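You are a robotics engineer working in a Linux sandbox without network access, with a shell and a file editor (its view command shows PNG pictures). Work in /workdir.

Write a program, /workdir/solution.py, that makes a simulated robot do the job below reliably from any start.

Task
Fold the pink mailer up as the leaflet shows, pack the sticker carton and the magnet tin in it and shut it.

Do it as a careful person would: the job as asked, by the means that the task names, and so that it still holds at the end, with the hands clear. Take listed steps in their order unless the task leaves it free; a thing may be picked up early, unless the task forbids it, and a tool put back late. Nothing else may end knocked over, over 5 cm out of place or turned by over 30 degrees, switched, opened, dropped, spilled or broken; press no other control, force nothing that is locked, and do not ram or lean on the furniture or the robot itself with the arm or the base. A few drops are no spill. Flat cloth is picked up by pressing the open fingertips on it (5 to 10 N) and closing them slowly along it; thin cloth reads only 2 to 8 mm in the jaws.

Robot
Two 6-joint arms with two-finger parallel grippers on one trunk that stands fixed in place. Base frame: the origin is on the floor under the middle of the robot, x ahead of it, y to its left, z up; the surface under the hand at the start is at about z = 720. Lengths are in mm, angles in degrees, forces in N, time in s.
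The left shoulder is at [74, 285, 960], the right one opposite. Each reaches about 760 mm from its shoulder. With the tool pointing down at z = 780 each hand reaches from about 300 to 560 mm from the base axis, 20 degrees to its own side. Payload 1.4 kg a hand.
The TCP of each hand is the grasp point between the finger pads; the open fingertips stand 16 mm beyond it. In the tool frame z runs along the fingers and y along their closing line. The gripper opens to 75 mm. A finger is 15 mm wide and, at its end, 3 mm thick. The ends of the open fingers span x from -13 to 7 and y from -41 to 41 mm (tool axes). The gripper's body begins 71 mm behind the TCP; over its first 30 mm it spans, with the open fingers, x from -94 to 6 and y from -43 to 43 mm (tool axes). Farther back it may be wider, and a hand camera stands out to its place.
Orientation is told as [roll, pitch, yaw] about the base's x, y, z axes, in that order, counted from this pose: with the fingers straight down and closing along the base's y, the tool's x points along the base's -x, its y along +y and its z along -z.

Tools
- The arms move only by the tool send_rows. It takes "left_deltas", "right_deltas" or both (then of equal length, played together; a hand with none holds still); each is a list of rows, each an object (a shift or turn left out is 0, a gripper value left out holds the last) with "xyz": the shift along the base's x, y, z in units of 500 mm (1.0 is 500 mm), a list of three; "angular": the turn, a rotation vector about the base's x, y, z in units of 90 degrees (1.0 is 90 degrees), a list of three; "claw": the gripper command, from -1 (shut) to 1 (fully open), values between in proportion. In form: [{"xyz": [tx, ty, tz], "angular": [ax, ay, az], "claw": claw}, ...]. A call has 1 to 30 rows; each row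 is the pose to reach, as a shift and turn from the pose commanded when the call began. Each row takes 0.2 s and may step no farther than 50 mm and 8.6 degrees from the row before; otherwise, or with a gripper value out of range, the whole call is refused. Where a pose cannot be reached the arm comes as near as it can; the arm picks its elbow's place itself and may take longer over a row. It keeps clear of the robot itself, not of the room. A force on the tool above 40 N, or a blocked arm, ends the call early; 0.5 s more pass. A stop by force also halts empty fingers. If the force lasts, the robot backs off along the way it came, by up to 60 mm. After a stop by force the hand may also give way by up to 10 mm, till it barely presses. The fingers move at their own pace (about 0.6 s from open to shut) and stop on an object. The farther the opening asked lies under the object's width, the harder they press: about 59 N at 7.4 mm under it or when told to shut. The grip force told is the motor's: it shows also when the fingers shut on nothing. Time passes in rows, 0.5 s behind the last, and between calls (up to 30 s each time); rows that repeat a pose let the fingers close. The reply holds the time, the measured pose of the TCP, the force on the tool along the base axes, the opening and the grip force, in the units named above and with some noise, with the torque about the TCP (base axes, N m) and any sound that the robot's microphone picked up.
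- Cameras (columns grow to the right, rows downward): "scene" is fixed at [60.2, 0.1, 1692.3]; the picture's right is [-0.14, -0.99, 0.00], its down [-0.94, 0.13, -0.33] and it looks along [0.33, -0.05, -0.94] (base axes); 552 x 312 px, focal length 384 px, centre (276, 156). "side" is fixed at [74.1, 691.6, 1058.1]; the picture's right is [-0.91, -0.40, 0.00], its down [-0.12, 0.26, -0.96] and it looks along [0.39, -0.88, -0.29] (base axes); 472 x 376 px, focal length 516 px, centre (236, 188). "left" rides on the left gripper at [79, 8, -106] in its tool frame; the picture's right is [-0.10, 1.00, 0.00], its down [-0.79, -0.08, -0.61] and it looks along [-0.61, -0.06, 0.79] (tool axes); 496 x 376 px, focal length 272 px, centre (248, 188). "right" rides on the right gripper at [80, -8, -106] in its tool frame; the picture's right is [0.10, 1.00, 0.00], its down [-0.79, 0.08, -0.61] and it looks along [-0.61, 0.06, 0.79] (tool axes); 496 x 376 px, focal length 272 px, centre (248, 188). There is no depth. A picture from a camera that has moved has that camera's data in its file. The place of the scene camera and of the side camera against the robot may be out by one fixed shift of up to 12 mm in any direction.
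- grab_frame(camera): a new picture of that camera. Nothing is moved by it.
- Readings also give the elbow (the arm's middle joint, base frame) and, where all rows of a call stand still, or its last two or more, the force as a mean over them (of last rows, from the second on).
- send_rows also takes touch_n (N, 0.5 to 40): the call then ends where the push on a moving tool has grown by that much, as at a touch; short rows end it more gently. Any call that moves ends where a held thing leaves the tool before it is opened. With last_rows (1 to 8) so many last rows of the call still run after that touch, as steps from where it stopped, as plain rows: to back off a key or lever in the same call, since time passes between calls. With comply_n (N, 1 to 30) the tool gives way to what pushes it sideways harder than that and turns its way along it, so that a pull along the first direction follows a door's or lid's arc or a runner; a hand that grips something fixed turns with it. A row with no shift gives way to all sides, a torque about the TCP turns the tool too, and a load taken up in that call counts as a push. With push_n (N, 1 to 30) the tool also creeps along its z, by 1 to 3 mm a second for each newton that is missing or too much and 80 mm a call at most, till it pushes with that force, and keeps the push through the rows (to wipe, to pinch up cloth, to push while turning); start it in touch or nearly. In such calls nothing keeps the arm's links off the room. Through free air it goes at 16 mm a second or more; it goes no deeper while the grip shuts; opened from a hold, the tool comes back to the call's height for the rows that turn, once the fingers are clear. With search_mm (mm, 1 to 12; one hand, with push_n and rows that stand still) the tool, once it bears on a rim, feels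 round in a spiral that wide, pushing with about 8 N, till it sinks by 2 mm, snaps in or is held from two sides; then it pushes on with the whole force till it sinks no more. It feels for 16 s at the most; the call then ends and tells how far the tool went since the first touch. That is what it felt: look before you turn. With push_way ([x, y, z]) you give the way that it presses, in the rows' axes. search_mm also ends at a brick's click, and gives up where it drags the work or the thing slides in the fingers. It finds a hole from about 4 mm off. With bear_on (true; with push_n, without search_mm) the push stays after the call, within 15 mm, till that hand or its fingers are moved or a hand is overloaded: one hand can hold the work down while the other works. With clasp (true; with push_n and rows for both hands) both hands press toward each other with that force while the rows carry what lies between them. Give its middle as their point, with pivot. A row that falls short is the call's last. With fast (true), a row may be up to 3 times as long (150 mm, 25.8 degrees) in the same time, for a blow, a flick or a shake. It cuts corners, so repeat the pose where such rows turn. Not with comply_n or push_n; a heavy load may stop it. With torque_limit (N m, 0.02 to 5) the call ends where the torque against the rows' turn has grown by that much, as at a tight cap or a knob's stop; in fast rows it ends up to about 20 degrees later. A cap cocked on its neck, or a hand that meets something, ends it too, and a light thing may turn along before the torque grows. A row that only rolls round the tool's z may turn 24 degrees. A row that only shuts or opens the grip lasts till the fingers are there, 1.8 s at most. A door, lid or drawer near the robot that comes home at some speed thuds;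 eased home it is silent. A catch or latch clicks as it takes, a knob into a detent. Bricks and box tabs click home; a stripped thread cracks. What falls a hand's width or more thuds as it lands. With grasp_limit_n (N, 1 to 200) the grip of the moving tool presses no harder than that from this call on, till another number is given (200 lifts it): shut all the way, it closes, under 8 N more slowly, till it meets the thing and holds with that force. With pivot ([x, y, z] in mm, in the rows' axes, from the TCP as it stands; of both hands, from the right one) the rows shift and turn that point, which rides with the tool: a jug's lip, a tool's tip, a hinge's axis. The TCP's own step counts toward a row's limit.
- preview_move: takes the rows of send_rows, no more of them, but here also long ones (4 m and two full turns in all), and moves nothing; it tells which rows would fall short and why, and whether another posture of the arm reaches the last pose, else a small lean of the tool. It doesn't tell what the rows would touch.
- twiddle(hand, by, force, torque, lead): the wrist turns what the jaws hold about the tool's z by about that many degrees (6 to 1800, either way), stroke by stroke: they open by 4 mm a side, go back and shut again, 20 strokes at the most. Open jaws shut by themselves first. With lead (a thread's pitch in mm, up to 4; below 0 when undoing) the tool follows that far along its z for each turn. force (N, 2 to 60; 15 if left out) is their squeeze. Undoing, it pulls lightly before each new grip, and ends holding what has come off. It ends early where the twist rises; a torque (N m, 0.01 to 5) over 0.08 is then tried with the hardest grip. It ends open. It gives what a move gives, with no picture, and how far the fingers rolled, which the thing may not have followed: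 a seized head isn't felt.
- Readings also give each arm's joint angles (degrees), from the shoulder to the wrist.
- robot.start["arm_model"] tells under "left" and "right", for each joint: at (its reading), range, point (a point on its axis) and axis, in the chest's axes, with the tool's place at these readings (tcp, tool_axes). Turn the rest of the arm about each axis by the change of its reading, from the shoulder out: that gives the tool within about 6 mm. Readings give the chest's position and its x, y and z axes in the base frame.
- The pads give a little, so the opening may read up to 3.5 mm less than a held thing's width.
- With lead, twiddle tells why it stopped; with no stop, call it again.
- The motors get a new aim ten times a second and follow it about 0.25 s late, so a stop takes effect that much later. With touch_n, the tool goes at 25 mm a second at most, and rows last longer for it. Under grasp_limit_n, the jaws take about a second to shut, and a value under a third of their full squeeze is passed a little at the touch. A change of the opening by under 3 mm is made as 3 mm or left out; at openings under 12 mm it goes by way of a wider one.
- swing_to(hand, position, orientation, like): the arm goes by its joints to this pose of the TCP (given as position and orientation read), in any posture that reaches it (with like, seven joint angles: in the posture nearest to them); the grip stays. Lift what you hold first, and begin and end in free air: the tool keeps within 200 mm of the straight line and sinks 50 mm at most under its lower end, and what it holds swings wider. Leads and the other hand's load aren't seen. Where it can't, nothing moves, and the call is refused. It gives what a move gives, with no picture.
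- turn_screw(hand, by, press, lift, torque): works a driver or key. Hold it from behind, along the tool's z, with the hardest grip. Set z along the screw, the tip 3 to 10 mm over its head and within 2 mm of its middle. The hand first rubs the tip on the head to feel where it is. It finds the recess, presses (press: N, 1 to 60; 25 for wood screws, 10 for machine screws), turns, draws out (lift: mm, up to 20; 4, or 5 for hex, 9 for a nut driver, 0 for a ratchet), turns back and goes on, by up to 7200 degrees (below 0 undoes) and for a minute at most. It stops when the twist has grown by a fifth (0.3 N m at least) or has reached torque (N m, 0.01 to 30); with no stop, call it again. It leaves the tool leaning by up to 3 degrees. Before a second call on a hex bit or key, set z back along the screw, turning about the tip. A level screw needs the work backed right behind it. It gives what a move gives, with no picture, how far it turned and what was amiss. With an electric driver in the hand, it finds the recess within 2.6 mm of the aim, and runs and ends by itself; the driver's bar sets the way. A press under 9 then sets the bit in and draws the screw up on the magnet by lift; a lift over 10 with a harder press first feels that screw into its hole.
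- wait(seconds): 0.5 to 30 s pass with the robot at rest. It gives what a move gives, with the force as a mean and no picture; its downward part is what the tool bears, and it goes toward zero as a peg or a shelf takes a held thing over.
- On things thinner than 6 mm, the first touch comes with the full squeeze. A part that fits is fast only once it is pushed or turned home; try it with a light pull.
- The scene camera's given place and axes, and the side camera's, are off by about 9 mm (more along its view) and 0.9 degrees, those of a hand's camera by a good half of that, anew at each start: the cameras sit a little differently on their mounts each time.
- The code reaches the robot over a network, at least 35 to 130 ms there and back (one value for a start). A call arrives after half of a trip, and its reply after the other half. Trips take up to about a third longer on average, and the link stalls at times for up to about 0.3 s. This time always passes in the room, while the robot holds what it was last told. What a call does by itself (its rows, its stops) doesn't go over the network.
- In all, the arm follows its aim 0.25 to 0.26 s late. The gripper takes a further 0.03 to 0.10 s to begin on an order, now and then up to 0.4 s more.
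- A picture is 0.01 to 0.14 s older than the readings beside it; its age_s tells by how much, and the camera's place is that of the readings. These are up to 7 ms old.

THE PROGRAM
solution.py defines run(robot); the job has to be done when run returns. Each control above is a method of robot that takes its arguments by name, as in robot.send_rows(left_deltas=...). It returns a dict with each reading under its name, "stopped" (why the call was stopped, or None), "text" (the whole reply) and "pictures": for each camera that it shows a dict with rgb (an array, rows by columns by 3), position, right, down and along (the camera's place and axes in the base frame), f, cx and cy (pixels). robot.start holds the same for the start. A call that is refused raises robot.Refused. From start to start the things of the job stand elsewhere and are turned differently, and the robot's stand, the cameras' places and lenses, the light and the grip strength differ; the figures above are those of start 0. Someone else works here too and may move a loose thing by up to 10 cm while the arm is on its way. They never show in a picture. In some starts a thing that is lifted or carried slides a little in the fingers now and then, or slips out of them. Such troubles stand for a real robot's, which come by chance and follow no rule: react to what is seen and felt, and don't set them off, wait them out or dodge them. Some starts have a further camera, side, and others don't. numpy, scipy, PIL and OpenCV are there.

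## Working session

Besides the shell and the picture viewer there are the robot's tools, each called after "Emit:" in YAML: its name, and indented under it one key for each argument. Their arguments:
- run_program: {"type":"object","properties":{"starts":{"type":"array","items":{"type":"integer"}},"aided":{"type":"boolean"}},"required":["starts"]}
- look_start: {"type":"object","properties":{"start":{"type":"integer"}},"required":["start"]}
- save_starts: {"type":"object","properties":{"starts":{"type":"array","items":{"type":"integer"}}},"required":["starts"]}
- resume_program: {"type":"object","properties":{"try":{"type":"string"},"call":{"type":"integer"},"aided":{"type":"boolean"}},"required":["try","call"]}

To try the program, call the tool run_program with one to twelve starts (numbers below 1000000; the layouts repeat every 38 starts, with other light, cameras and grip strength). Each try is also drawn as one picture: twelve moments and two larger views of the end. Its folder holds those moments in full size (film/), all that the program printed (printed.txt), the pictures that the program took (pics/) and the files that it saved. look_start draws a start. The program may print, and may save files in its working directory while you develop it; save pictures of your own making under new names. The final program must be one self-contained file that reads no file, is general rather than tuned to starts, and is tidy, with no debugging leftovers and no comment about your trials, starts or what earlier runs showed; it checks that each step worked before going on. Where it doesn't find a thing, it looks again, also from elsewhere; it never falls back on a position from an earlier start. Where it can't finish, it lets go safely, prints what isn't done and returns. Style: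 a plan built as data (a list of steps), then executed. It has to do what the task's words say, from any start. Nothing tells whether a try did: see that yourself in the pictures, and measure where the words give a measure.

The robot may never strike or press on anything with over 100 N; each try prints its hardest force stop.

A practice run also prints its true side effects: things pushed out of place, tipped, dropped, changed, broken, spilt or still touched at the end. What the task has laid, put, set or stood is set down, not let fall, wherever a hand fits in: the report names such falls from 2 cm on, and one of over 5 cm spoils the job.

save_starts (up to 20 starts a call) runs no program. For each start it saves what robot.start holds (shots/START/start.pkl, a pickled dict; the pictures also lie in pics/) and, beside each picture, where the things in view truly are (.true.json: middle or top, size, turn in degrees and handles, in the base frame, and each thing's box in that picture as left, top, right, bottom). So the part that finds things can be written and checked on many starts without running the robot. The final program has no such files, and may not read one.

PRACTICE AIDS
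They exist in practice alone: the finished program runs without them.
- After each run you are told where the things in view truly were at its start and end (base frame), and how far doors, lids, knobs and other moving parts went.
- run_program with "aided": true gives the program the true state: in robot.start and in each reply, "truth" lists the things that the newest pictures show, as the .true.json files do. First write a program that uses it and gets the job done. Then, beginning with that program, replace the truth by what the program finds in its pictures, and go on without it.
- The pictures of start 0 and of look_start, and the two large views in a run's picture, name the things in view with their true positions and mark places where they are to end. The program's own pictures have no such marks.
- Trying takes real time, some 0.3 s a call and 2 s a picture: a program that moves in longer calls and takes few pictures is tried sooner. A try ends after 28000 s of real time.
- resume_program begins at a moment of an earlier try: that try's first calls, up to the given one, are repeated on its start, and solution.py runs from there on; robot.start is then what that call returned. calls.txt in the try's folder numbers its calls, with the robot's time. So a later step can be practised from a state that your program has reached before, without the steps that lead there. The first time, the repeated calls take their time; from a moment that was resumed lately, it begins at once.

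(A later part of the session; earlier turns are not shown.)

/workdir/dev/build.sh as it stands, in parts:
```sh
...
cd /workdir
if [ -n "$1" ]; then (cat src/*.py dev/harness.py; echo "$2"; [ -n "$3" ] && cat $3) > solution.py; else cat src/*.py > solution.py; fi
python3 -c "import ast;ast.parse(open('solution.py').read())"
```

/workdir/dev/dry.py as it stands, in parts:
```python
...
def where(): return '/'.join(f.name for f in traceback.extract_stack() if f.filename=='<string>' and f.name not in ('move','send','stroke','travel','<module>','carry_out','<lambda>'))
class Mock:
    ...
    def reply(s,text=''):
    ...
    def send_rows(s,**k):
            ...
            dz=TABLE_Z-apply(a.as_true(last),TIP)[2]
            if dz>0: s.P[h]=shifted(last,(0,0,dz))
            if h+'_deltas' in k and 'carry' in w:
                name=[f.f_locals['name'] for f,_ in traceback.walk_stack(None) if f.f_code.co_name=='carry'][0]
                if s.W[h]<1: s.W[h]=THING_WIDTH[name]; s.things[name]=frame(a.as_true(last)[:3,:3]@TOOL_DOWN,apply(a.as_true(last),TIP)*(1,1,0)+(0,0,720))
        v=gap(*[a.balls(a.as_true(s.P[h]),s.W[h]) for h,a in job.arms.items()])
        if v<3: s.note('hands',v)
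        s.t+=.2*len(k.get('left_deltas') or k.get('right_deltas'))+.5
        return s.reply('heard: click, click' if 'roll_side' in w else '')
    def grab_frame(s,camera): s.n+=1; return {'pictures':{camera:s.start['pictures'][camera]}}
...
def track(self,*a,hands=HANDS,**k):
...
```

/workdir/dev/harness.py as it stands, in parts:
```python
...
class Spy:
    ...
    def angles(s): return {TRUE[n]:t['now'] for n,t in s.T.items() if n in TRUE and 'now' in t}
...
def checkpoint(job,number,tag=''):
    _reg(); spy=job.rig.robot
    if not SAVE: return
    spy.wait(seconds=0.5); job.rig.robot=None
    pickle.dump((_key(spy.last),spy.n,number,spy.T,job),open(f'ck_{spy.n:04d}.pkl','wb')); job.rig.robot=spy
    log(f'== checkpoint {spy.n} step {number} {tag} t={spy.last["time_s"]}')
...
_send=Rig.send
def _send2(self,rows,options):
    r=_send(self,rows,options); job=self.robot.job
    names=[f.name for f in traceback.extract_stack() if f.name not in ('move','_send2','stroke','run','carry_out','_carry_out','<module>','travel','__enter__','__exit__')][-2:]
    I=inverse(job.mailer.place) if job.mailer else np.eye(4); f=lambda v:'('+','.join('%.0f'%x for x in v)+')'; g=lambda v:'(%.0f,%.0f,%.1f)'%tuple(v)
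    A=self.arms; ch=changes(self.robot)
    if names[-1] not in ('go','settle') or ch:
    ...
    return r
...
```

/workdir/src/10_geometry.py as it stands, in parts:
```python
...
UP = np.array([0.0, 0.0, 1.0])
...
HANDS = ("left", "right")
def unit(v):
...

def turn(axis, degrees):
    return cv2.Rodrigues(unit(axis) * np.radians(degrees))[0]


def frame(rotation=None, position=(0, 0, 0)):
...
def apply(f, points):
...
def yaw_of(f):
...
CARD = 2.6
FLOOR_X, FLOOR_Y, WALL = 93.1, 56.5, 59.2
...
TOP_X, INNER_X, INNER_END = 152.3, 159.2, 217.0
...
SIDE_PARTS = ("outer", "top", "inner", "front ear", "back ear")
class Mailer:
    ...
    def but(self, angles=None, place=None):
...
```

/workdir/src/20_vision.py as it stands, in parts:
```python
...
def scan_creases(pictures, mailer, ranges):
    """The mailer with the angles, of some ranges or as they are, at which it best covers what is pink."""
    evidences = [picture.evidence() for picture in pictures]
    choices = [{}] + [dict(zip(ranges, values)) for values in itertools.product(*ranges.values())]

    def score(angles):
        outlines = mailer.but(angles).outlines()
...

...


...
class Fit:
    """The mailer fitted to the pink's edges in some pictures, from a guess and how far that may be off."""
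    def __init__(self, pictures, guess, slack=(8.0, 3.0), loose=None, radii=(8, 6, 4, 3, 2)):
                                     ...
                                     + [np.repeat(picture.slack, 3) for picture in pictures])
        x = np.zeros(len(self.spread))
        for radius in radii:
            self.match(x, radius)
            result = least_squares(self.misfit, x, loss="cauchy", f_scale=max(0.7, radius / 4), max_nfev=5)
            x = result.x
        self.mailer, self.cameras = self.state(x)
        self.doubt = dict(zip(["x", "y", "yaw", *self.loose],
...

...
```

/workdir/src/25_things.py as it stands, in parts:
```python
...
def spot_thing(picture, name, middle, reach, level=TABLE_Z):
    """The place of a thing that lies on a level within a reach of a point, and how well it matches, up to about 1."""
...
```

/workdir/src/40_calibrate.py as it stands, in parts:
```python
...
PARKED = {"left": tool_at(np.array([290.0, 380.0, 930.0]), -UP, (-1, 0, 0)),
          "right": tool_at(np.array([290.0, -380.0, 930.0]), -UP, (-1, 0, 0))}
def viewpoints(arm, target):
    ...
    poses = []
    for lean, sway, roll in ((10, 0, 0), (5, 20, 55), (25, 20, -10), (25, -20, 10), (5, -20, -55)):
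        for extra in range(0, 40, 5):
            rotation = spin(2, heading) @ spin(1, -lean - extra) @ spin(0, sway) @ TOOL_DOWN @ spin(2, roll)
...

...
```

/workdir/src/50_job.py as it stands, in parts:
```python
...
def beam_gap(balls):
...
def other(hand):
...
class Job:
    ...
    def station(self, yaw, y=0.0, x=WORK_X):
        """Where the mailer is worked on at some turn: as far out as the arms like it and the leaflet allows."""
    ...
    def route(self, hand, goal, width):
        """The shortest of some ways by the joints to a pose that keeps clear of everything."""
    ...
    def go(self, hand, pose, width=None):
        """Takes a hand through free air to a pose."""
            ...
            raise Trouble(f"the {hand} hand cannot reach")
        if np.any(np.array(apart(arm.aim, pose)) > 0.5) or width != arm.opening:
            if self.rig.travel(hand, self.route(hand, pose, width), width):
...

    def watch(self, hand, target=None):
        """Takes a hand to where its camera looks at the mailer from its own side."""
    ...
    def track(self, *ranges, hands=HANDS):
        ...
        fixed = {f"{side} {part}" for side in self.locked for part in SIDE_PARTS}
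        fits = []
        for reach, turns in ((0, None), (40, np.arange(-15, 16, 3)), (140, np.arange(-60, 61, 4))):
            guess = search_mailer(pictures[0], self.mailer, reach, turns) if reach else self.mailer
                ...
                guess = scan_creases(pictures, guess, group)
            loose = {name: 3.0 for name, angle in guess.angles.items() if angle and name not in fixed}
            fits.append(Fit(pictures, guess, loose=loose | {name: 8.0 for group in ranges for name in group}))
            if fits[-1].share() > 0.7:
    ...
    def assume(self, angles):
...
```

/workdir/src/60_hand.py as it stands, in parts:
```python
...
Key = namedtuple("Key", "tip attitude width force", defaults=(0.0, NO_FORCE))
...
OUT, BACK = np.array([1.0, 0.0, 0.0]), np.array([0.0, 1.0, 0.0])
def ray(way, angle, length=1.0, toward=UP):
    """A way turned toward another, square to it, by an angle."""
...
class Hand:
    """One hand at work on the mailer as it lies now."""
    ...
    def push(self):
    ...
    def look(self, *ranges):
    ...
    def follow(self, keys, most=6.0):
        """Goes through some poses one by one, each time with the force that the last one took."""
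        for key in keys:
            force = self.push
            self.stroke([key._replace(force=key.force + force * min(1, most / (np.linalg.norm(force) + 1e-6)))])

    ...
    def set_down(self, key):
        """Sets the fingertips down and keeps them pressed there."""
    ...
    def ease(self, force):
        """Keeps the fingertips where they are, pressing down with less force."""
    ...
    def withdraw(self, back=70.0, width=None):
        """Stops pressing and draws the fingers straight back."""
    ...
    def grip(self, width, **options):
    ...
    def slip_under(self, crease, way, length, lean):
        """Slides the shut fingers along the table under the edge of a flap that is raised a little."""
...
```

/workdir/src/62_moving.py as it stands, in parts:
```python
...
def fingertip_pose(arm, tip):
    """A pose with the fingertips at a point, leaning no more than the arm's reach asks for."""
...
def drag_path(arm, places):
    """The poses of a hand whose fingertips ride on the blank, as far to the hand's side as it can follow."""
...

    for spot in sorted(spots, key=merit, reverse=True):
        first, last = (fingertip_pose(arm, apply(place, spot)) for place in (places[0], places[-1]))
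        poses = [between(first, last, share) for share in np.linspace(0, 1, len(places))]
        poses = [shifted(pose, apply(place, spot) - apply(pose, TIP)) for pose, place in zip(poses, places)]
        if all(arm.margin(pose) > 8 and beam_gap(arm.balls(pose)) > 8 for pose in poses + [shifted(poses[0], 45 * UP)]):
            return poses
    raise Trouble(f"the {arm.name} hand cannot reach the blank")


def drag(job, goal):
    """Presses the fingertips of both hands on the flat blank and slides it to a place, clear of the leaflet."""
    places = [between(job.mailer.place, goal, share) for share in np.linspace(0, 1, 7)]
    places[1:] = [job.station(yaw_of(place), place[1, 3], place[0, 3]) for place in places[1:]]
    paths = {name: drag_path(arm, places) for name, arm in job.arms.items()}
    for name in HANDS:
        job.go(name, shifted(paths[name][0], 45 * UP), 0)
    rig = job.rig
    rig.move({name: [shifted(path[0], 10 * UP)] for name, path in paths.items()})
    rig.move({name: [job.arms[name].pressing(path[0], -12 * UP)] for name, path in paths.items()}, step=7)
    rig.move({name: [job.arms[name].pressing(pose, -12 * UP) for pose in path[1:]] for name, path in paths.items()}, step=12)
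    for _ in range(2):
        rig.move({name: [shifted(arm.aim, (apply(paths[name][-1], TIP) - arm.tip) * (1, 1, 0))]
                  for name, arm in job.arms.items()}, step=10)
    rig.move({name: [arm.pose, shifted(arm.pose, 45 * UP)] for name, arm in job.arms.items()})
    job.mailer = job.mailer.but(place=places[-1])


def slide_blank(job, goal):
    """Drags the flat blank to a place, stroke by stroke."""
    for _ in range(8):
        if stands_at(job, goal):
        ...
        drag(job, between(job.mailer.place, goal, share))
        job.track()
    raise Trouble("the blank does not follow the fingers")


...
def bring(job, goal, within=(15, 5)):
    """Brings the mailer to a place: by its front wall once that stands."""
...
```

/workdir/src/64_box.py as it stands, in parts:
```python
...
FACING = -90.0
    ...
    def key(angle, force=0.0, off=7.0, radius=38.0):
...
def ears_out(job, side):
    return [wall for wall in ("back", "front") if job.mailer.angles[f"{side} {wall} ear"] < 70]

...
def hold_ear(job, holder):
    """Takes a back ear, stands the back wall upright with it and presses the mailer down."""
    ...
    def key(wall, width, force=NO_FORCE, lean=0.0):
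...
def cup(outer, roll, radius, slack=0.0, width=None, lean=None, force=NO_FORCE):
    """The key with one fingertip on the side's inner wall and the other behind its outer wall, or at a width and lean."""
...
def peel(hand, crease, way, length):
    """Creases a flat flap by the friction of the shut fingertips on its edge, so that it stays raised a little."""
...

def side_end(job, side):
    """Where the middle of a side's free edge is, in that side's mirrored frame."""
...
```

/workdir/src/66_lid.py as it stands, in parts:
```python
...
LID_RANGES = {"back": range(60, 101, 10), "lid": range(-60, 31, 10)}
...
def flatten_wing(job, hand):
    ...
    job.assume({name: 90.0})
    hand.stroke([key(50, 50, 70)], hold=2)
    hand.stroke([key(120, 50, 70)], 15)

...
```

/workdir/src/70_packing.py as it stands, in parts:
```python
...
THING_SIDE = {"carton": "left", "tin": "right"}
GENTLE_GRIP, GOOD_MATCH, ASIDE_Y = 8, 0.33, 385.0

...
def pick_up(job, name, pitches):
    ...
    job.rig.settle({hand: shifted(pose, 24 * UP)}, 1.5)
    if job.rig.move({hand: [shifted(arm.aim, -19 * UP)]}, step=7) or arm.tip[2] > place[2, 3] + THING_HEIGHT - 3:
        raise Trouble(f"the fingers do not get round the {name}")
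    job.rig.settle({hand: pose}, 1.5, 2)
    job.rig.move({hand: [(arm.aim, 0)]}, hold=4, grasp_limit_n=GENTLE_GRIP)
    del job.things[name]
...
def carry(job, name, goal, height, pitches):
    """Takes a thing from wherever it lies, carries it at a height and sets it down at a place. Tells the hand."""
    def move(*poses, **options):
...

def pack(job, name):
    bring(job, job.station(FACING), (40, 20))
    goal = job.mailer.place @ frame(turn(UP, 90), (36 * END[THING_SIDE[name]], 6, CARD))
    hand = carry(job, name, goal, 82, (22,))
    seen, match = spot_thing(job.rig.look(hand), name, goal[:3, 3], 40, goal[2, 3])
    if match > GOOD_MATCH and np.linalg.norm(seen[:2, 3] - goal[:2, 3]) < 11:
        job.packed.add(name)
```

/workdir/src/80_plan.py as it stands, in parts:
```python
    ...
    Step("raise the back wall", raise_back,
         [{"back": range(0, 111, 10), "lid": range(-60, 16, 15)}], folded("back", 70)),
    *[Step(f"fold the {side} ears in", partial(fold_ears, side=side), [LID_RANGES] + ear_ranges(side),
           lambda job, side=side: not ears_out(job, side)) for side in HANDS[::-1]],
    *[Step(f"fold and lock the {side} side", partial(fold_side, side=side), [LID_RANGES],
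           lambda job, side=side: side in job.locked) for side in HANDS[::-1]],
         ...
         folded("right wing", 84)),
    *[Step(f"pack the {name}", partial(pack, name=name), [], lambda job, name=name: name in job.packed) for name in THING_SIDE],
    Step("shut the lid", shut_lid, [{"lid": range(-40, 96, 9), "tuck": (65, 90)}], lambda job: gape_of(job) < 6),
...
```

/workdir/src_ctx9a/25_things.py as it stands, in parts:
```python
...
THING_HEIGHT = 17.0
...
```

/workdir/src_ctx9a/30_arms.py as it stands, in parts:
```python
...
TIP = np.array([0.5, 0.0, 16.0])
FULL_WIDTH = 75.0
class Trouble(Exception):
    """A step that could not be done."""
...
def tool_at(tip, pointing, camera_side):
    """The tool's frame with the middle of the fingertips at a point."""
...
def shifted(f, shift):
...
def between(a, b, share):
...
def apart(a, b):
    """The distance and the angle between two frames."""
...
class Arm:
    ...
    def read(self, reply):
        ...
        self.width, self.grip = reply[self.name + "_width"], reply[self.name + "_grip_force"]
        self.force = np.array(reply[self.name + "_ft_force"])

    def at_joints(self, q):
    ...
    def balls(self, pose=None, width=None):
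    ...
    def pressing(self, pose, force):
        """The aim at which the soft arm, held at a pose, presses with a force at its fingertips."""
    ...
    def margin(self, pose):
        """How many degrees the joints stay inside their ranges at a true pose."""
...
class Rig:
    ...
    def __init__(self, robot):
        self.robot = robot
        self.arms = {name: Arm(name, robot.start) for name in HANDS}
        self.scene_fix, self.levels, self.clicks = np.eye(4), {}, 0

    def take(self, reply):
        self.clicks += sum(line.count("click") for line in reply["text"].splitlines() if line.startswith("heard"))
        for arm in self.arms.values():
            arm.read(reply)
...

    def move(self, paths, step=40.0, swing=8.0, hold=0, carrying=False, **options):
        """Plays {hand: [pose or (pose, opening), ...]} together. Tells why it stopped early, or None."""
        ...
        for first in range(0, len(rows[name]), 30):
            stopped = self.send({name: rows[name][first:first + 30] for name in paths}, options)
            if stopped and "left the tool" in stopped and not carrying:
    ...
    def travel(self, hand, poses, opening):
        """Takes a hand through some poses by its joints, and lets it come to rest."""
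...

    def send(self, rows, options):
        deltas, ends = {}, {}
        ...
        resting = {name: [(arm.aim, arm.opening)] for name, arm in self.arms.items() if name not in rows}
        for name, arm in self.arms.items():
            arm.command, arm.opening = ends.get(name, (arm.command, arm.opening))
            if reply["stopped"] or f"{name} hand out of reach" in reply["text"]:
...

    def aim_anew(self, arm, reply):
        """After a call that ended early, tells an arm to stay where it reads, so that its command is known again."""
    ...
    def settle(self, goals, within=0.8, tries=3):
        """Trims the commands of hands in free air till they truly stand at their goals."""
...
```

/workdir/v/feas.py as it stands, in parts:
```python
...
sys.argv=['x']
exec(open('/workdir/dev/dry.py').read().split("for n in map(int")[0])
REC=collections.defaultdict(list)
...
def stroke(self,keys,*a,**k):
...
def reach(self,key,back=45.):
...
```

```bash
cd /workdir && awk '/#### fold and lock the right side try 1/,/STEP 8/' runs/065_start19/log.txt | sed 's/front=[^ ]* back=[^ ]* lid=[^ ]* tuck=[^ ]*//' | cut -c1-150 | grep -v "reach\|set_down\|withdraw"
```

```text
#### fold and lock the right side try 1
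  366 settle l(-93,24,12.7) w26 F(-1,0,-1) | tilt=2
  369 hold_ear l(-92,28,13.6) w2.2 g57 F(-1,-0,0) | lbe=87 x=402 y=6 yaw=-95 tilt=0
  370 hold_ear l(-90,23,-0.2) w2.6 g57 F(-2,-0,-19) | lbe=90 back=89
[372] LOOK share 0.81 n 278 0s (402,3,-96) err(-1,-2,0)  lfe=89 lbe=81[90] rfe=87 rbe=89
  377 peel r(214,1,-1.6) w0 F(-7,0,1) | 
  378 peel r(212,1,16.9) w0 F(-8,0,-0) | ro=2 ri=6 rt=7
  379 peel r(204,1,31.5) w0 F(-7,-0,-0) | ro=-0 ri=16 rt=17
  380 peel r(194,0,43.6) w0 F(-6,-0,-2) | ri=30 rt=19
  381 peel r(222,-0,51.5) w0 F(-1,-0,0) | ri=10 rt=4
[384] LOOK share 0.79 n 351 0s (400,5,-96) err(-3,0,0)  lfe=90 lbe=81[90] rt=6 ri=12 rfe=87 rbe=89
  389 slip_under r(205,-0,-0.8) w0 F(-1,0,-0) | 
  390 roll_side r(172,-0,52.5) w0 F(-1,-0,1) | ro=22 ri=24 rt=15
  391 follow r(138,-1,80.3) w0 F(-1,0,1) | ro=51 ri=20 rt=13
  392 follow r(116,4,81.1) w30 F(-2,0,-0) | ro=71
  393 follow r(100,2,72.0) w55 F(-1,-0,-1) | ro=85
  394 follow r(88,0,60.5) w68 F(-3,0,-3) | rfe=90 ro=90 ri=26 rt=17
  395 follow r(79,0,49.3) w68 F(-3,0,-3) | ri=30 rt=37
  396 follow r(75,-0,41.3) w62 F(-1,0,-2) | rt=61
  397 follow r(71,1,39.0) w54 F(-0,0,-2) | ri=28 rt=75
  398 follow r(71,2,35.8) w48 F(-0,0,-2) | ri=32 rt=84
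  399 follow r(73,2,30.2) w42 F(-0,0,-3) | ri=43 rt=89
  400 follow r(79,2,22.6) w33 F(-1,0,-5) | front=84 ri=56 rt=91
  401 roll_side r(78,1,15.6) w32 F(0,-0,-3) | ri=61 rt=93
  402 roll_side r(80,3,15.6) w31 F(1,-0,0) | 
  403 ease l(-87,23,1.1) w2.2 g57 F(-1,-0,-8) | 
  404 grip r(89,0,15.9) w9.2 g18 F(-0,0,-1) | lbe=91 ri=111 rt=70 yaw=-97
  405 grip r(89,0,15.9) w8.9 g11 F(-0,0,-1) | 
   [406] ['heard: click, click']
  406 roll_side r(90,1,13.7) w9.2 g13 F(-0,0,-13) | ri=100 rt=80
  408 grip r(90,1,14.2) w20 F(0,-0,-0) | 
  410 go r(394,-70,209.8) w20 F(-0,-0,0) | lid=-37
  412 grip l(-87,24,2.4) w24 F(-0,0,-1) | lbe=82
[418] LOOK share 0.74 n 747 1s (403,4,-96) err(-1,-1,1)  lfe=89 lbe=81 ro=88 rt=161[80] ri=84[99] rfe=91 rbe=90
   CHEAT {'right inner': 99.2, 'right top': 80.0}
[428] LOOK share 0.80 n 802 1s (404,5,-97) err(-0,-0,0)  lfe=88 lbe=81 ro=90 rt=90 ri=90 rfe=90 rbe=90
STEP 7 @363 fold and lock the right side: ok x1 (404,5,-97) err(-0,-0,0)  lfe=88 lbe=81 ro=90 rt=90 ri=90 rfe=90 rbe=90 cheat ri=84[99] rt=161[80]
== checkpoint 429 step 8 fold and lock the left side t=651.6
#### fold and lock the left side try 1
  434 grip l(-39,-58,39.3) w2.6 g57 F(0,0,-2) | front=89
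  435 take_front l(-28,-59,40.9) w2.6 g57 F(-0,0,-1) | y=0 yaw=-91
  439 grip l(-39,-59,39.4) w36 F(-0,0,0) | 
[445] LOOK share 0.83 n 809 0s (405,-2,-90) err(0,-1,1)  lfe=88 lbe=81 ro=90 rt=90 ri=90 rfe=90 rbe=90
[452] LOOK share 0.86 n 450 0s (405,-1,-90) err(0,-0,1)  lfe=88 lbe=81 ro=90 rt=90 ri=90 rfe=90 rbe=90
  457 peel l(-214,-3,-2.7) w0 F(7,0,2) | 
  458 peel l(-211,-3,15.4) w0 F(8,0,1) | li=8 lt=9
  459 peel l(-204,-3,30.9) w0 F(7,0,-0) | li=18 lt=17
  460 peel l(-190,-3,45.4) w0 F(6,-0,-2) | li=37
  461 peel l(-221,-2,51.2) w0 F(1,0,1) | li=13 lt=2
[464] LOOK share 0.87 n 488 0s (408,2,-90) err(3,4,1)  lt=8[2] li=6[13] lfe=88 lbe=82 ro=90 rt=90 ri=90 rfe=90 rbe=90
  468 slip_under l(-203,-3,-0.6) w0 F(-0,0,1) | 
  469 roll_side l(-170,-2,52.8) w0 F(-0,-1,2) | li=28 lt=12 lo=22
  470 follow l(-139,-2,81.6) w0 F(1,0,1) | lo=46 lbe=85
  471 follow l(-116,1,82.3) w30 F(1,0,-0) | lo=66 lbe=87
  472 follow l(-101,2,72.8) w55 F(1,-0,-2) | lo=78
  473 follow l(-88,-1,59.9) w68 F(1,0,-2) | lo=90 lbe=90
  474 follow l(-80,-1,52.5) w68 F(2,0,-3) | li=37 lt=21
  475 follow l(-76,-1,42.2) w62 F(1,0,-2) | li=39 lt=50
  476 follow l(-69,-1,38.8) w54 F(-1,0,-1) | lt=66
  477 follow l(-71,-1,34.7) w49 F(-1,-0,-0) | lt=80
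  478 follow l(-75,-1,31.3) w42 F(-1,0,-1) | li=37 lt=96 lo=88
  479 follow l(-76,0,24.9) w33 F(-1,1,-5) | li=45 lt=98
  480 roll_side l(-74,-1,15.4) w33 F(-1,0,-3) | li=54
  481 roll_side l(-78,0,14.8) w32 F(-1,0,1) | li=56
  482 ease r(34,-13,2.5) w0 F(-0,-0,-9) | 
  483 grip l(-80,-1,15.5) w18.1 g17 F(-1,0,0) | li=88 lt=79 x=406
  484 grip l(-82,-0,15.8) w16.3 g11 F(-1,0,0) | li=95 lt=75
  485 roll_side l(-84,-0,13.8) w15.9 g10 F(-1,1,-13) | 
  486 roll_side l(-84,-1,12.5) w15.9 g10 F(-0,1,-18) | 
  487 roll_side l(-84,-1,9.5) w16.3 g12 F(-1,0,-22) | 
  488 roll_side l(-85,-4,4.2) w16.6 g14 F(-1,-0,-24) | li=97
   [489] stopped: stopped in row 2 (left hand): the force on the tool passed its limit at 40 N (the readings are from after the stop); the commanded p
  491 roll_side l(-80,-1,0.7) w12.2 g6 F(0,0,-0) | li=107 lt=70 lo=90 y=-4
PRINT Trying to fold and lock the left side: the left hand was stopped
  492 let_go l(-80,-1,0.5) w10.7 g11 F(0,0,0) | li=109
  493 let_go l(-81,-1,1.0) w27 F(0,0,-0) | 
  494 let_go r(29,-10,5.1) w0 F(0,-0,0) | 
  495 let_go r(28,-9,5.9) w16 F(0,-0,-0) | y=-6
  496 let_go l(-83,-15,65.7) w27 F(-0,-0,1) | 
  497 let_go r(42,-31,69.0) w16 F(1,-0,1) | 
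[504] LOOK share 0.59 n 549 1s (406,-5,-90) err(-1,1,0)  lo=0[90] lt=8[70] li=7[109] lfe=96[90] lbe=64[90] ro=90 rt=90 ri=90 rfe=90 rbe=90
   CHEAT {'left inner': 108.9, 'left top': 69.5, 'left outer': 89.9, 'left back ear': 89.5}
== checkpoint 505 step 8 retry t=759.1
#### fold and lock the left side try 2
[512] LOOK share 0.86 n 434 0s (409,-4,-89) err(2,2,1)  lo=90 lt=70 li=118[109] lfe=96[90] lbe=90 ro=90 rt=90 ri=90 rfe=90 rbe=90
  517 peel l(-181,2,2.3) w0 F(0,0,1) | 
  518 peel l(-171,4,21.4) w0 F(-0,-0,2) | 
  519 peel l(-166,-0,33.7) w0 F(-0,0,1) | 
  520 peel l(-161,-1,40.8) w0 F(-1,0,2) | 
  521 peel l(-218,0,51.6) w0 F(-0,0,-0) | 
[524] LOOK share 0.82 n 398 0s (408,-4,-90) err(1,2,0)  lo=91 lt=68 li=11[109] lfe=96[90] lbe=90 ro=90 rt=90 ri=90 rfe=90 rbe=90
   CHEAT {'left inner': 108.7}
  529 peel l(-179,3,3.3) w0 F(0,-0,1) | 
  530 peel l(-172,1,21.0) w0 F(0,0,1) | 
  531 peel l(-166,0,33.0) w0 F(-1,0,2) | 
  532 peel l(-161,-1,40.3) w0 F(-0,0,1) | 
  533 peel l(-218,-0,50.9) w0 F(-0,0,1) | 
[536] LOOK share 0.84 n 406 0s (408,-3,-90) err(1,3,0)  lo=91 lt=9[70] li=10[108] lfe=96[90] lbe=90 ro=90 rt=90 ri=90 rfe=90 rbe=90
   CHEAT {'left inner': 108.4, 'left top': 69.5}
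  541 peel l(-180,3,2.6) w0 F(0,-0,1) | 
  542 peel l(-173,4,21.7) w0 F(0,-0,1) | 
  543 peel l(-167,-0,32.7) w0 F(-0,0,2) | 
  544 peel l(-162,-0,43.3) w0 F(0,0,-0) | 
  545 peel l(-218,-1,51.5) w0 F(-0,0,0) | 
[548] LOOK share 0.83 n 402 0s (409,-4,-90) err(2,2,0)  lo=90 lt=57[70] li=9[108] lfe=97[90] lbe=90 ro=90 rt=90 ri=90 rfe=90 rbe=90
   CHEAT {'left inner': 108.2}
  552 slip_under l(-205,-2,-2.1) w0 F(-0,0,1) | 
  553 roll_side l(-166,-1,57.6) w0 F(-0,-0,0) | 
  554 follow l(-139,-2,80.8) w0 F(0,0,-0) | 
  555 follow l(-118,3,78.1) w30 F(1,-0,-0) | 
  556 follow l(-103,-1,68.0) w55 F(2,0,-1) | 
  557 follow l(-89,0,57.1) w68 F(2,0,-1) | 
  558 follow l(-80,-1,48.3) w68 F(2,1,-1) | 
  559 follow l(-74,0,42.6) w61 F(0,0,0) | 
  560 follow l(-75,1,38.2) w55 F(0,0,0) | 
  561 follow l(-72,1,36.9) w49 F(0,0,-1) | 
  562 follow l(-74,0,28.5) w42 F(0,0,-1) | 
  563 follow l(-77,1,20.3) w33 F(0,-0,-1) | 
  564 roll_side l(-83,-4,9.7) w33 F(0,0,-1) | 
  565 roll_side l(-86,-1,12.5) w33 F(-0,-0,1) | 
  566 ease r(30,-17,1.9) w0 F(0,-0,-9) | 
  567 grip l(-88,-1,12.3) w8.5 g36 F(-0,-0,1) | 
  568 grip l(-88,-1,12.3) w8.5 g36 F(-0,-0,1) | 
  569 roll_side l(-88,-2,10.6) w8.5 g36 F(0,1,-12) | 
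  570 roll_side l(-89,-2,9.9) w8.5 g36 F(0,0,-17) | 
  571 roll_side l(-90,-3,8.8) w8.5 g36 F(-0,0,-21) | 
  572 roll_side l(-90,-3,8.2) w8.5 g36 F(-0,0,-26) | 
  573 roll_side l(-92,-7,3.1) w8.5 g36 F(-0,-0,-29) | lt=71
  575 grip l(-88,-1,11.4) w20 F(-0,0,-3) | li=104 lt=75
[583] LOOK share 0.78 n 722 1s (406,-5,-90) err(-1,0,-0)  lo=89 lt=185[76] li=-2[103] lfe=90 lbe=90 ro=90 rt=90 ri=90 rfe=90 rbe=90
   CHEAT {'left inner': 102.7, 'left top': 76.4}
   [587] ['heard: click, click']
[593] LOOK share 0.80 n 761 1s (406,-4,-90) err(-1,1,-0)  lo=90 lt=90[83] li=90[97] lfe=90 lbe=90 ro=90 rt=90 ri=90 rfe=90 rbe=90
STEP 8 @429 fold and lock the left side: ok x2 (406,-4,-90) err(-1,1,-0)  lo=90 lt=90[83] li=90[97] lfe=90 lbe=90 ro=90 rt=90 ri=90 rfe=90 rbe=90 Tryi
```

```bash
cd /workdir && f(){ awk "/$1/,/$2/" runs/065_start19/log.txt | cut -c1-190 | grep -v " reach \| set_down\|withdraw .*| $"; }; f '#### fold the right ears in try 1' 'STEP 5'; f '#### fold the left wing try 1' 'STEP 9' | sed 's/ lo=90.*lbe=90 / /; s/ro=90.*//'
```

```text
#### fold the right ears in try 1
  285 grip l(-39,-58,38.5) w2.6 g56 F(0,0,-0) | 
  286 take_front l(-57,76,38.8) w2.6 g57 F(-0,0,1) | back=81 y=-1 yaw=-90
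  287 settle l(-40,-58,38.3) w2.6 g57 F(-0,-0,1) | y=1
  289 grip l(-39,-59,37.8) w36 F(-0,0,0) | 
[295] LOOK share 0.84 n 879 0s (407,1,-89) err(0,0,1) front=88 back=82 lid=-36 tuck=12 lfe=-43 lbe=-36 rfe=-43 rbe=-36
  305 fold_ear r(57,42,15.0) w0 F(-0,1,1) | rfe=-34 rbe=161
  306 fold_ear r(139,49,15.9) w0 F(1,-0,0) | rfe=-36 rbe=84
  312 fold_ear r(57,-46,10.7) w0 F(-1,-1,-0) | front=85 rfe=172
  313 fold_ear r(140,-46,10.3) w0 F(2,-1,2) | rfe=88 rbe=70
[320] LOOK share 0.84 n 862 1s (407,2,-90) err(0,1,0) front=85 back=81 lid=-35 tuck=11 lfe=-43 lbe=-37 rfe=87 rbe=69
== checkpoint 321 step 5 retry t=478.6
#### fold the right ears in try 2
  329 fold_ear r(54,47,19.3) w0 F(0,0,1) | rbe=168
  330 fold_ear r(140,49,15.1) w0 F(0,-0,0) | rbe=90
[337] LOOK share 0.85 n 900 1s (407,1,-89) err(0,0,1) front=85 back=81 lid=-35 tuck=11 lfe=-43 lbe=-37 rfe=87 rbe=89
STEP 5 @280 fold the right ears in: ok x2 (407,1,-89) err(0,0,1) front=85 back=81 lid=-35 tuck=11 lfe=-43 lbe=-37 rfe=87 rbe=89 
#### fold the left wing try 1
  599 grip r(38,-55,39.7) w2.6 g57 F(0,0,-0) | front=91 x=408
  600 take_front r(48,-43,41.6) w2.6 g57 F(-0,-0,-0) | y=-2 yaw=-77
  604 hold_front r(41,-57,37.0) w2.6 g57 F(0,-0,-14) | 
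[607] LOOK share 0.79 n 343 0s (407,1,-76) err(-1,2,-0) front=91 back=90 lid=-38 tuck=14 
  612 grip l(-106,96,107.2) w2.2 g57 F(-0,-0,0) | 
  613 bend_wing l(-103,86,115.5) w2.2 g57 F(-0,-0,0) | lw=28 lid=-36
  614 bend_wing l(-94,76,123.0) w2.2 g57 F(1,1,-2) | lw=56 lid=-33
  615 bend_wing l(-81,70,126.0) w2.2 g57 F(-0,3,-2) | lw=86 lid=-31
  616 bend_wing l(-67,72,125.1) w2.2 g57 F(-1,1,0) | lw=117
  617 bend_wing l(-92,77,124.3) w2.2 g57 F(1,1,-1) | lw=61
  619 grip l(-92,77,124.2) w30 F(0,-0,0) | lw=59
[623] LOOK share 0.74 n 294 0s (408,1,-76) err(-1,2,1) front=91 back=89 lid=-34 tuck=16 lw=60 
  626 flatten_wing l(-89,71,102.3) w52 F(1,-0,1) | lw=79
  627 flatten_wing l(-74,73,105.2) w52 F(2,-0,-0) | lw=101 lid=-33
  628 flatten_wing l(-61,76,104.4) w46 F(3,0,-1) | lw=120
  629 flatten_wing l(-48,74,105.3) w36 F(3,0,-1) | lw=134 lid=-36
  630 flatten_wing l(-39,75,104.6) w27 F(3,-0,-1) | lw=149 lid=-34
  631 grip l(-38,79,103.1) w10 F(2,-1,0) | lw=172 lid=-30
  632 flatten_wing l(-49,69,100.4) w70 F(-1,0,0) | lw=102 lid=-33
  633 flatten_wing l(-120,69,101.6) w70 F(0,0,0) | lw=81
  636 grip r(40,-55,39.3) w30 F(0,-0,-1) | 
[642] LOOK share 0.74 n 666 1s (411,-3,-76) err(2,-2,1) front=90 back=90 lid=-33 tuck=13 lw=82 
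== checkpoint 643 step 9 retry t=954.4
#### fold the left wing try 2
  648 grip r(39,-56,38.2) w2.6 g57 F(-0,0,-1) | x=410
  649 take_front r(36,-56,39.3) w2.6 g57 F(0,-0,-0) | y=1
  651 settle r(40,-57,39.5) w2.6 g57 F(0,-0,0) | x=407
  652 hold_front r(43,-58,35.3) w2.6 g57 F(0,-0,-14) | 
[655] LOOK share 0.75 n 360 0s (407,1,-76) err(0,-0,1) front=90 back=89 lid=-33 tuck=13 lw=82 
  659 flatten_wing l(-89,70,100.8) w51 F(1,-0,1) | lw=83
  660 flatten_wing l(-73,71,104.8) w51 F(1,0,-0) | lw=104
  661 flatten_wing l(-58,74,106.5) w46 F(1,-0,-1) | lw=125 lid=-35
  662 flatten_wing l(-47,73,106.1) w36 F(2,-0,-1) | lw=138
  663 flatten_wing l(-38,73,105.4) w28 F(2,0,-0) | lw=150 lid=-32
  664 grip l(-37,76,103.0) w9.2 g6 F(1,-1,-0) | lw=172 lid=-27
  665 flatten_wing l(-50,68,99.5) w70 F(-0,0,1) | lw=98 lid=-33
  666 flatten_wing l(-120,66,97.8) w70 F(-1,0,1) | lw=85
  669 grip r(43,-58,35.7) w30 F(1,-0,0) | 
[675] LOOK share 0.73 n 655 1s (408,-1,-75) err(1,-2,1) front=90 back=90 lid=-33 tuck=13 lw=86 
STEP 9 @594 fold the left wing: ok x2 (408,-1,-75) err(1,-2,1) front=90 back=90 lid=-33 tuck=13 lw=86 
```

```bash
cd /workdir && cat > dev/sub.py <<'EOF'
import os; os.chdir('/workdir')
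def sub(f,a,b,cnt=1):
    f='src/'+[n for n in os.listdir('src') if n.startswith(str(f))][0] if isinstance(f,int) else f
    s=open(f).read(); assert a in s,(f,a); open(f,'w').write(s.replace(a,b,cnt))
def cut(f,a,z,b):
    """replace from a up to (not including) z; z None = end"""
    f='src/'+[n for n in os.listdir('src') if n.startswith(str(f))][0] if isinstance(f,int) else f
    s=open(f).read(); i=s.index(a); j=len(s) if z is None else s.index(z,i); open(f,'w').write(s[:i]+b+s[j:])
EOF
python3 - <<'EOF'
exec(open('/workdir/dev/sub.py').read())
cut(30,'''        for name, arm in self.arms.items():
            arm.command, arm.opening = ends''','    def aim_anew','''        short = "out of reach" in reply["text"]
        for name, arm in self.arms.items():
            arm.command, arm.opening = ends.get(name, (arm.command, arm.opening))
            if reply["stopped"] or short:
                self.aim_anew(arm, reply)
        if resting and restore and (short or "left the tool" in (reply["stopped"] or "")):
            self.move(resting, step=12, restore=False)
        return reply["stopped"]

''')
sub(30,'def send(self, rows, options):','def send(self, rows, options, restore):')
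sub(30,'carrying=False, **options):','carrying=False, restore=True, **options):')
sub(30,'for name in paths}, options)','for name in paths}, options, restore)')
sub(30,'''        self.force = np.array(reply[self.name + "_ft_force"])
''','')
sub(30,'''    def take(self, reply):
''','''    def take(self, reply):
        self.reply = reply
''')
sub(30,'''        self.robot = robot
        self.arms''','''        self.robot, self.reply = robot, robot.start
        self.arms''')
sub('dev/harness.py','def _send2(self,rows,options):\n    r=_send(self,rows,options)','def _send2(self,rows,options,*a):\n    r=_send(self,rows,options,*a)')
sub('dev/harness.py',"job.rig.robot=None\n","job.rig.robot=None; job.rig.reply={k:v for k,v in spy.last.items() if k not in ('pictures','truth')}\n")
cut(50,'''        if np.any(np.array(apart(arm.aim, pose)) > 0.5)''','    def watch','''        for _ in range(2):
            if np.any(np.array(apart(arm.aim, pose)) > 0.5) or width != arm.opening:
                if self.rig.travel(hand, self.route(hand, pose, width), width):
                    break
            if apart(arm.pose, pose)[0] < 15:
                return
            self.rig.aim_anew(arm, self.rig.reply)
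        raise Trouble(f"the {hand} hand met something on its way")

''')
# drag
cut(62,'    for spot in sorted(spots','def slide_blank','''    for spot in sorted(spots, key=merit, reverse=True):
        tips = [apply(place, spot) for place in places]
        first, last = fingertip_pose(arm, tips[0]), fingertip_pose(arm, tips[-1])
        poses = [between(first, last, share) for share in np.linspace(0, 1, len(places))]
        poses = [shifted(pose, tip - apply(pose, TIP)) for pose, tip in zip(poses, tips)]
        if min(map(arm.margin, poses)) > 10:
            aims = [shifted(poses[0], 45 * UP)] + [arm.pressing(pose, 4 * unit(tips[-1] - tips[0]) - 7 * UP) for pose in poses]
            if all(arm.margin(aim) > 5 and beam_gap(arm.balls(aim)) > 8 for aim in aims):
                return poses
    raise Trouble(f"the {arm.name} hand cannot reach the blank")


def drag(job, goal):
    """Presses the fingertips of both hands on the flat blank and slides it to a place, clear of the leaflet."""
    rig, places = job.rig, [between(job.mailer.place, goal, share) for share in np.linspace(0, 1, 7)]
    places[1:] = [job.station(yaw_of(place), place[1, 3], place[0, 3]) for place in places[1:]]
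    paths = {name: drag_path(arm, places) for name, arm in job.arms.items()}
    for name in HANDS:
        job.go(name, shifted(paths[name][0], 45 * UP), 0)
    rig.move({name: [shifted(path[0], 10 * UP)] for name, path in paths.items()})
    rig.settle({name: shifted(path[0], 10 * UP) for name, path in paths.items()}, 2, 1)
    rig.move({name: [job.arms[name].pressing(path[0], -7 * UP)] for name, path in paths.items()}, step=7)
    for stage in (1, 2, 3, 4, 5, 6, 6):
        rig.move({name: [arm.pressing(paths[name][stage], capped(arm.push() * (1, 1, 0), 4) - 7 * UP)]
                  for name, arm in job.arms.items()}, step=12)
    rig.move({name: [arm.pose, shifted(arm.pose, 45 * UP)] for name, arm in job.arms.items()})
    job.mailer = job.mailer.but(place=places[-1])


''')
sub(10,'def turn(axis','''def capped(v, most):
    return v * min(1.0, most / (np.linalg.norm(v) + 1e-9))


def turn(axis''')
sub(60,'''            force = self.push
            self.stroke([key._replace(force=key.force + force * min(1, most / (np.linalg.norm(force) + 1e-6)))])''','''            self.stroke([key._replace(force=key.force + capped(self.push, most))])''')
# packing
sub(70,'''    if job.rig.move({hand: [shifted(arm.aim, -19 * UP)]}, step=7) or arm.tip[2] > place[2, 3] + THING_HEIGHT - 3:
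        raise Trouble(f"the fingers do not get round the {name}")
    job.rig.settle({hand: pose}, 1.5, 2)
''','''    if job.rig.move({hand: [shifted(arm.aim, -26 * UP)]}, step=7) or arm.tip[2] > place[2, 3] + THING_HEIGHT - 4:
        raise Trouble(f"the fingers do not get round the {name}")
    job.rig.settle({hand: pose}, 1.5, 2)
''')
sub(70,'''GENTLE_GRIP, GOOD_MATCH''','''SEATS = {"carton": (frame(turn(UP, 90), (-21, 4, CARD)), 20), "tin": (frame(turn(UP, 180), (38, 2, CARD)), 8)}
GENTLE_GRIP, GOOD_MATCH''')
cut(70,'def pack(job',None,'''def pack(job, name):
    """Sets a thing on its seat in the mailer, with the hand at a pitch that clears the lid's wings, and looks at it there."""
    bring(job, job.station(FACING), (40, 20))
    seat, pitch = SEATS[name]
    hand = carry(job, name, job.mailer.place @ seat, 82, (pitch,))
    job.track()
    goal = job.mailer.place @ seat
    job.go(hand, goal @ tool_at(np.array([45.0, 0, 170]), -UP, -OUT))
    seen, match = spot_thing(job.rig.look(hand), name, goal[:3, 3], 40, goal[2, 3])
    if match > GOOD_MATCH and np.linalg.norm(seen[:2, 3] - goal[:2, 3]) < 10:
        job.packed.add(name)
    job.go(hand, PARKED[hand])
''')
sub(80,'partial(pack, name=name), [],','partial(pack, name=name), None,')
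sub(70,'''    bring(job, job.station(FACING), (40, 20))
''','''    job.track()
    bring(job, job.station(FACING), (40, 20))
''')
# wing exit
sub(66,'''    hand.stroke([key(50, 50, 70)], hold=2)
    hand.stroke([key(120, 50, 70)], 15)''','''    hand.stroke([key(50, 62, FULL_WIDTH)], hold=2)
    hand.stroke([key(120, 62, FULL_WIDTH)], 15)''')
sub(64,'ear"] < 70]','ear"] < 74]')
# tracker
sub(20,'''    choices = [{}] + [dict(zip(ranges, values)) for values in itertools.product(*ranges.values())]
''','''    choices = [{}] + [{name: value for names, value in zip(ranges, values) for name in names.split(", ")}
                      for values in itertools.product(*ranges.values())]
''')
sub(20,'''f_scale=max(0.7, radius / 4), max_nfev=5)
            x = result.x
''','''f_scale=max(0.7, radius / 4), max_nfev=5)
            x = np.where(is_angle, np.clip(result.x, -2.5, 2.5), result.x)
''')
sub(20,'''        x = np.zeros(len(self.spread))
''','''        x = np.zeros(len(self.spread))
        is_angle = (np.arange(len(x)) >= 3) & (np.arange(len(x)) < 3 + len(self.loose))
''')
sub(50,'''            fits.append(Fit(pictures, guess, loose=loose | {name: 8.0 for group in ranges for name in group}))''','''            loose |= {name: 6.0 for group in ranges for names in group for name in names.split(", ")}
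            fits.append(Fit(pictures, guess, loose=loose))''')
sub(50,'{name: 3.0 for name, angle','{name: 4.0 for name, angle')
cut(64,'def side_end',None,'''def roll_of(job, side):
    return job.mailer.angles[f"{side} top"] + job.mailer.angles[f"{side} inner"]


def side_ranges(side):
    return {f"{side} outer": range(0, 91, 15), f"{side} top, {side} inner": (0, 10, 20, 30, 45, 60, 90)}


def is_wrapped(job, side):
    return job.mailer.angles[f"{side} outer"] > 78 and roll_of(job, side) > 150


def start_side(job, hand):
    """Raises a side's outer wall with its inner wall between the open fingers."""
    def behind(outer, clear=0.0, force=0.0):
        tip = FLOOR_X * OUT + ray(OUT, outer, np.interp(outer, (45, 87), (40, 27))) + ray(OUT, outer - 90, CARD / 2 + clear)
        return Key(tip + CARD / 2 * UP - ray(OUT, -55, FULL_WIDTH / 2), (55, 12, 0), FULL_WIDTH, ray(OUT, outer + 90, force))

    crease, outer = (TOP_X + INNER_X) / 2 * OUT, job.mailer.angles[f"{hand.name} outer"]
    if roll_of(job, hand.name) > 65:
        hand.reach(behind(outer, 5), 60)
        return hand.follow([behind(angle, 0, 0.5) for angle in np.linspace(outer, 87, 5)[1:]])
    for _ in range(4):
        if 2 * job.mailer.angles[f"{hand.name} outer"] + roll_of(job, hand.name) < 6:
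            peel(hand, crease, OUT, 61)
            job.assume({f"{hand.name} top": 7.0, f"{hand.name} inner": 7.0})
            hand.look({f"{hand.name} top, {hand.name} inner": (0, 4, 8, 16)})
    hand.slip_under(crease, OUT, 61, 50)
    hand.stroke([cup(8, 30, 34, 0, 0, 50, -OUT), cup(25, 30, 32, 0, 0, 50, -2 * OUT)])
    hand.follow([cup(50, 35, 29, 0, 0, 52), cup(68, 40, 26, 0, 30, 55), cup(80, 45, 26, 0, 55, 55), cup(86, 60, 29, 0, 68, 55),
                 cup(87, 75, 33, 6)])


def astride(width, height, down=0.0, opening=None):
    """The key with the upright fingers on both faces of a side wall."""
    return Key(np.array([FLOOR_X + CARD / 2 - width / 2, 0, height]), (0, 12, 0), width if opening is None else opening, -down * UP)


def roll_inner_wall(hand):
    """Rolls the inner wall down over the ears."""
    hand.follow([cup(*values) for values in ((87, 90, 37, 4), (87, 105, 41), (88, 120, 44), (89, 135, 47), (90, 150, 48))])
    hand.stroke([astride(32, 15, 3)])
    hand.stroke([astride(14, 15, 0, 32)])


def seat_tabs(job, hand):
    """Squeezes the inner wall against the outer one and slides it down in a light grip till its tabs click."""
    clicks = job.rig.clicks
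    hand.grip(4)
    for squeeze in (13, 18, 10):
        hand.stroke([astride(10, 16, 0, 14)], hold=2)
        hand.grip(0, grasp_limit_n=squeeze)
        for down in (10, 16, 22):
            if job.rig.clicks > clicks:
                return
            if hand.tip[2] > 7:
                hand.stroke([astride(9.5, 12, down, 0)])
        if job.rig.clicks > clicks:
            return


def fold_side(job, side):
    """Raises a side's outer wall, rolls its inner wall over the ears and presses the tabs into their slots."""
    bring(job, job.station(FACING), (15, 8))
    worker, holder = Hand(job, side), Hand(job, other(side))
    clicks = job.rig.clicks
    if holder.name in job.locked:
        holder.set_down(Key(np.array([30, -12, CARD]), (12, 18, 0), 0, -2 * OUT - 27 * UP))
    else:
        hold_ear(job, holder)
    worker.look()
    if is_wrapped(job, side):
        worker.reach(astride(14, 15, 0, 32), 70)
    else:
        start_side(job, worker)
        roll_inner_wall(worker)
    job.assume({f"{side} {part}": 90.0 for part in SIDE_PARTS})
    holder.ease(8)
    seat_tabs(job, worker)
    worker.withdraw(68, 20)
    job.go(side, PARKED[side])
    holder.withdraw(80, None if holder.name in job.locked else 24)
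    job.track(side_ranges(side))
    for along in (0, -30, 30):
        if is_wrapped(job, side) and side not in job.locked:
            job.assume({f"{side} {part}": 90.0 for part in SIDE_PARTS})
            worker.set_down(Key(np.array([88.5, along, 63]), (0, 12, 0), 0, -20 * UP))
            worker.withdraw(30)
            if job.rig.clicks >= clicks + 2:
                job.locked.add(side)
''')
sub(80,'partial(fold_side, side=side), [LID_RANGES],','partial(fold_side, side=side), [LID_RANGES, side_ranges(side)],')
sub(80,'''[{"back": range(0, 111, 10), "lid": range(-60, 16, 15)}], folded''','''[{"back": range(0, 111, 10), "lid": range(-60, 16, 15)}] + [{f"{side} back ear": range(-75, 1, 15)} for side in HANDS],
         folded''')
sub(50,'''        fits = []
        for reach''','''        ranges = [group for group in ranges if fixed.isdisjoint(group)]
        fits = []
        for reach''')
sub('dev/dry.py',"'roll_side' in w","'seat_tabs' in w")
sub(40,'for extra in range(0, 40, 5):','for extra in range(0, 51, 5):')
EOF
(python3 dev/dry.py $(seq 0 18) > v/d1.txt & python3 dev/dry.py $(seq 19 37) > v/d2.txt; wait); cat v/d1.txt v/d2.txt | sed 's#raise_front/lay_crosswise/bring/slide_blank/##g' | cut -d' ' -f1,8- | cut -c1-250 | awk 'NF>1' | head -30
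```

```text
Trying hand cannot reach
Trying hand cannot reach
Trying hand cannot reach
Trying hand cannot reach
Trying hand cannot reach
Trying hand cannot reach
Trying hand cannot reach
Trying hand cannot reach
1 leaflet fold_ears/fold_ear/reach 10
Trying hand cannot reach
Trying hand cannot reach
Trying hand cannot reach
Trying hand cannot reach
Trying hand cannot reach
Trying hand cannot reach
Trying hand cannot reach
Trying hand cannot reach
Trying hand cannot reach
Trying hand cannot reach
Trying hand cannot reach
Trying hand cannot reach
Trying hand cannot reach
Trying hand cannot reach
Trying hand cannot reach
Trying hand cannot reach
Trying hand cannot reach
Trying hand cannot reach
Trying hand cannot reach
Trying hand cannot reach
Trying hand cannot reach
```

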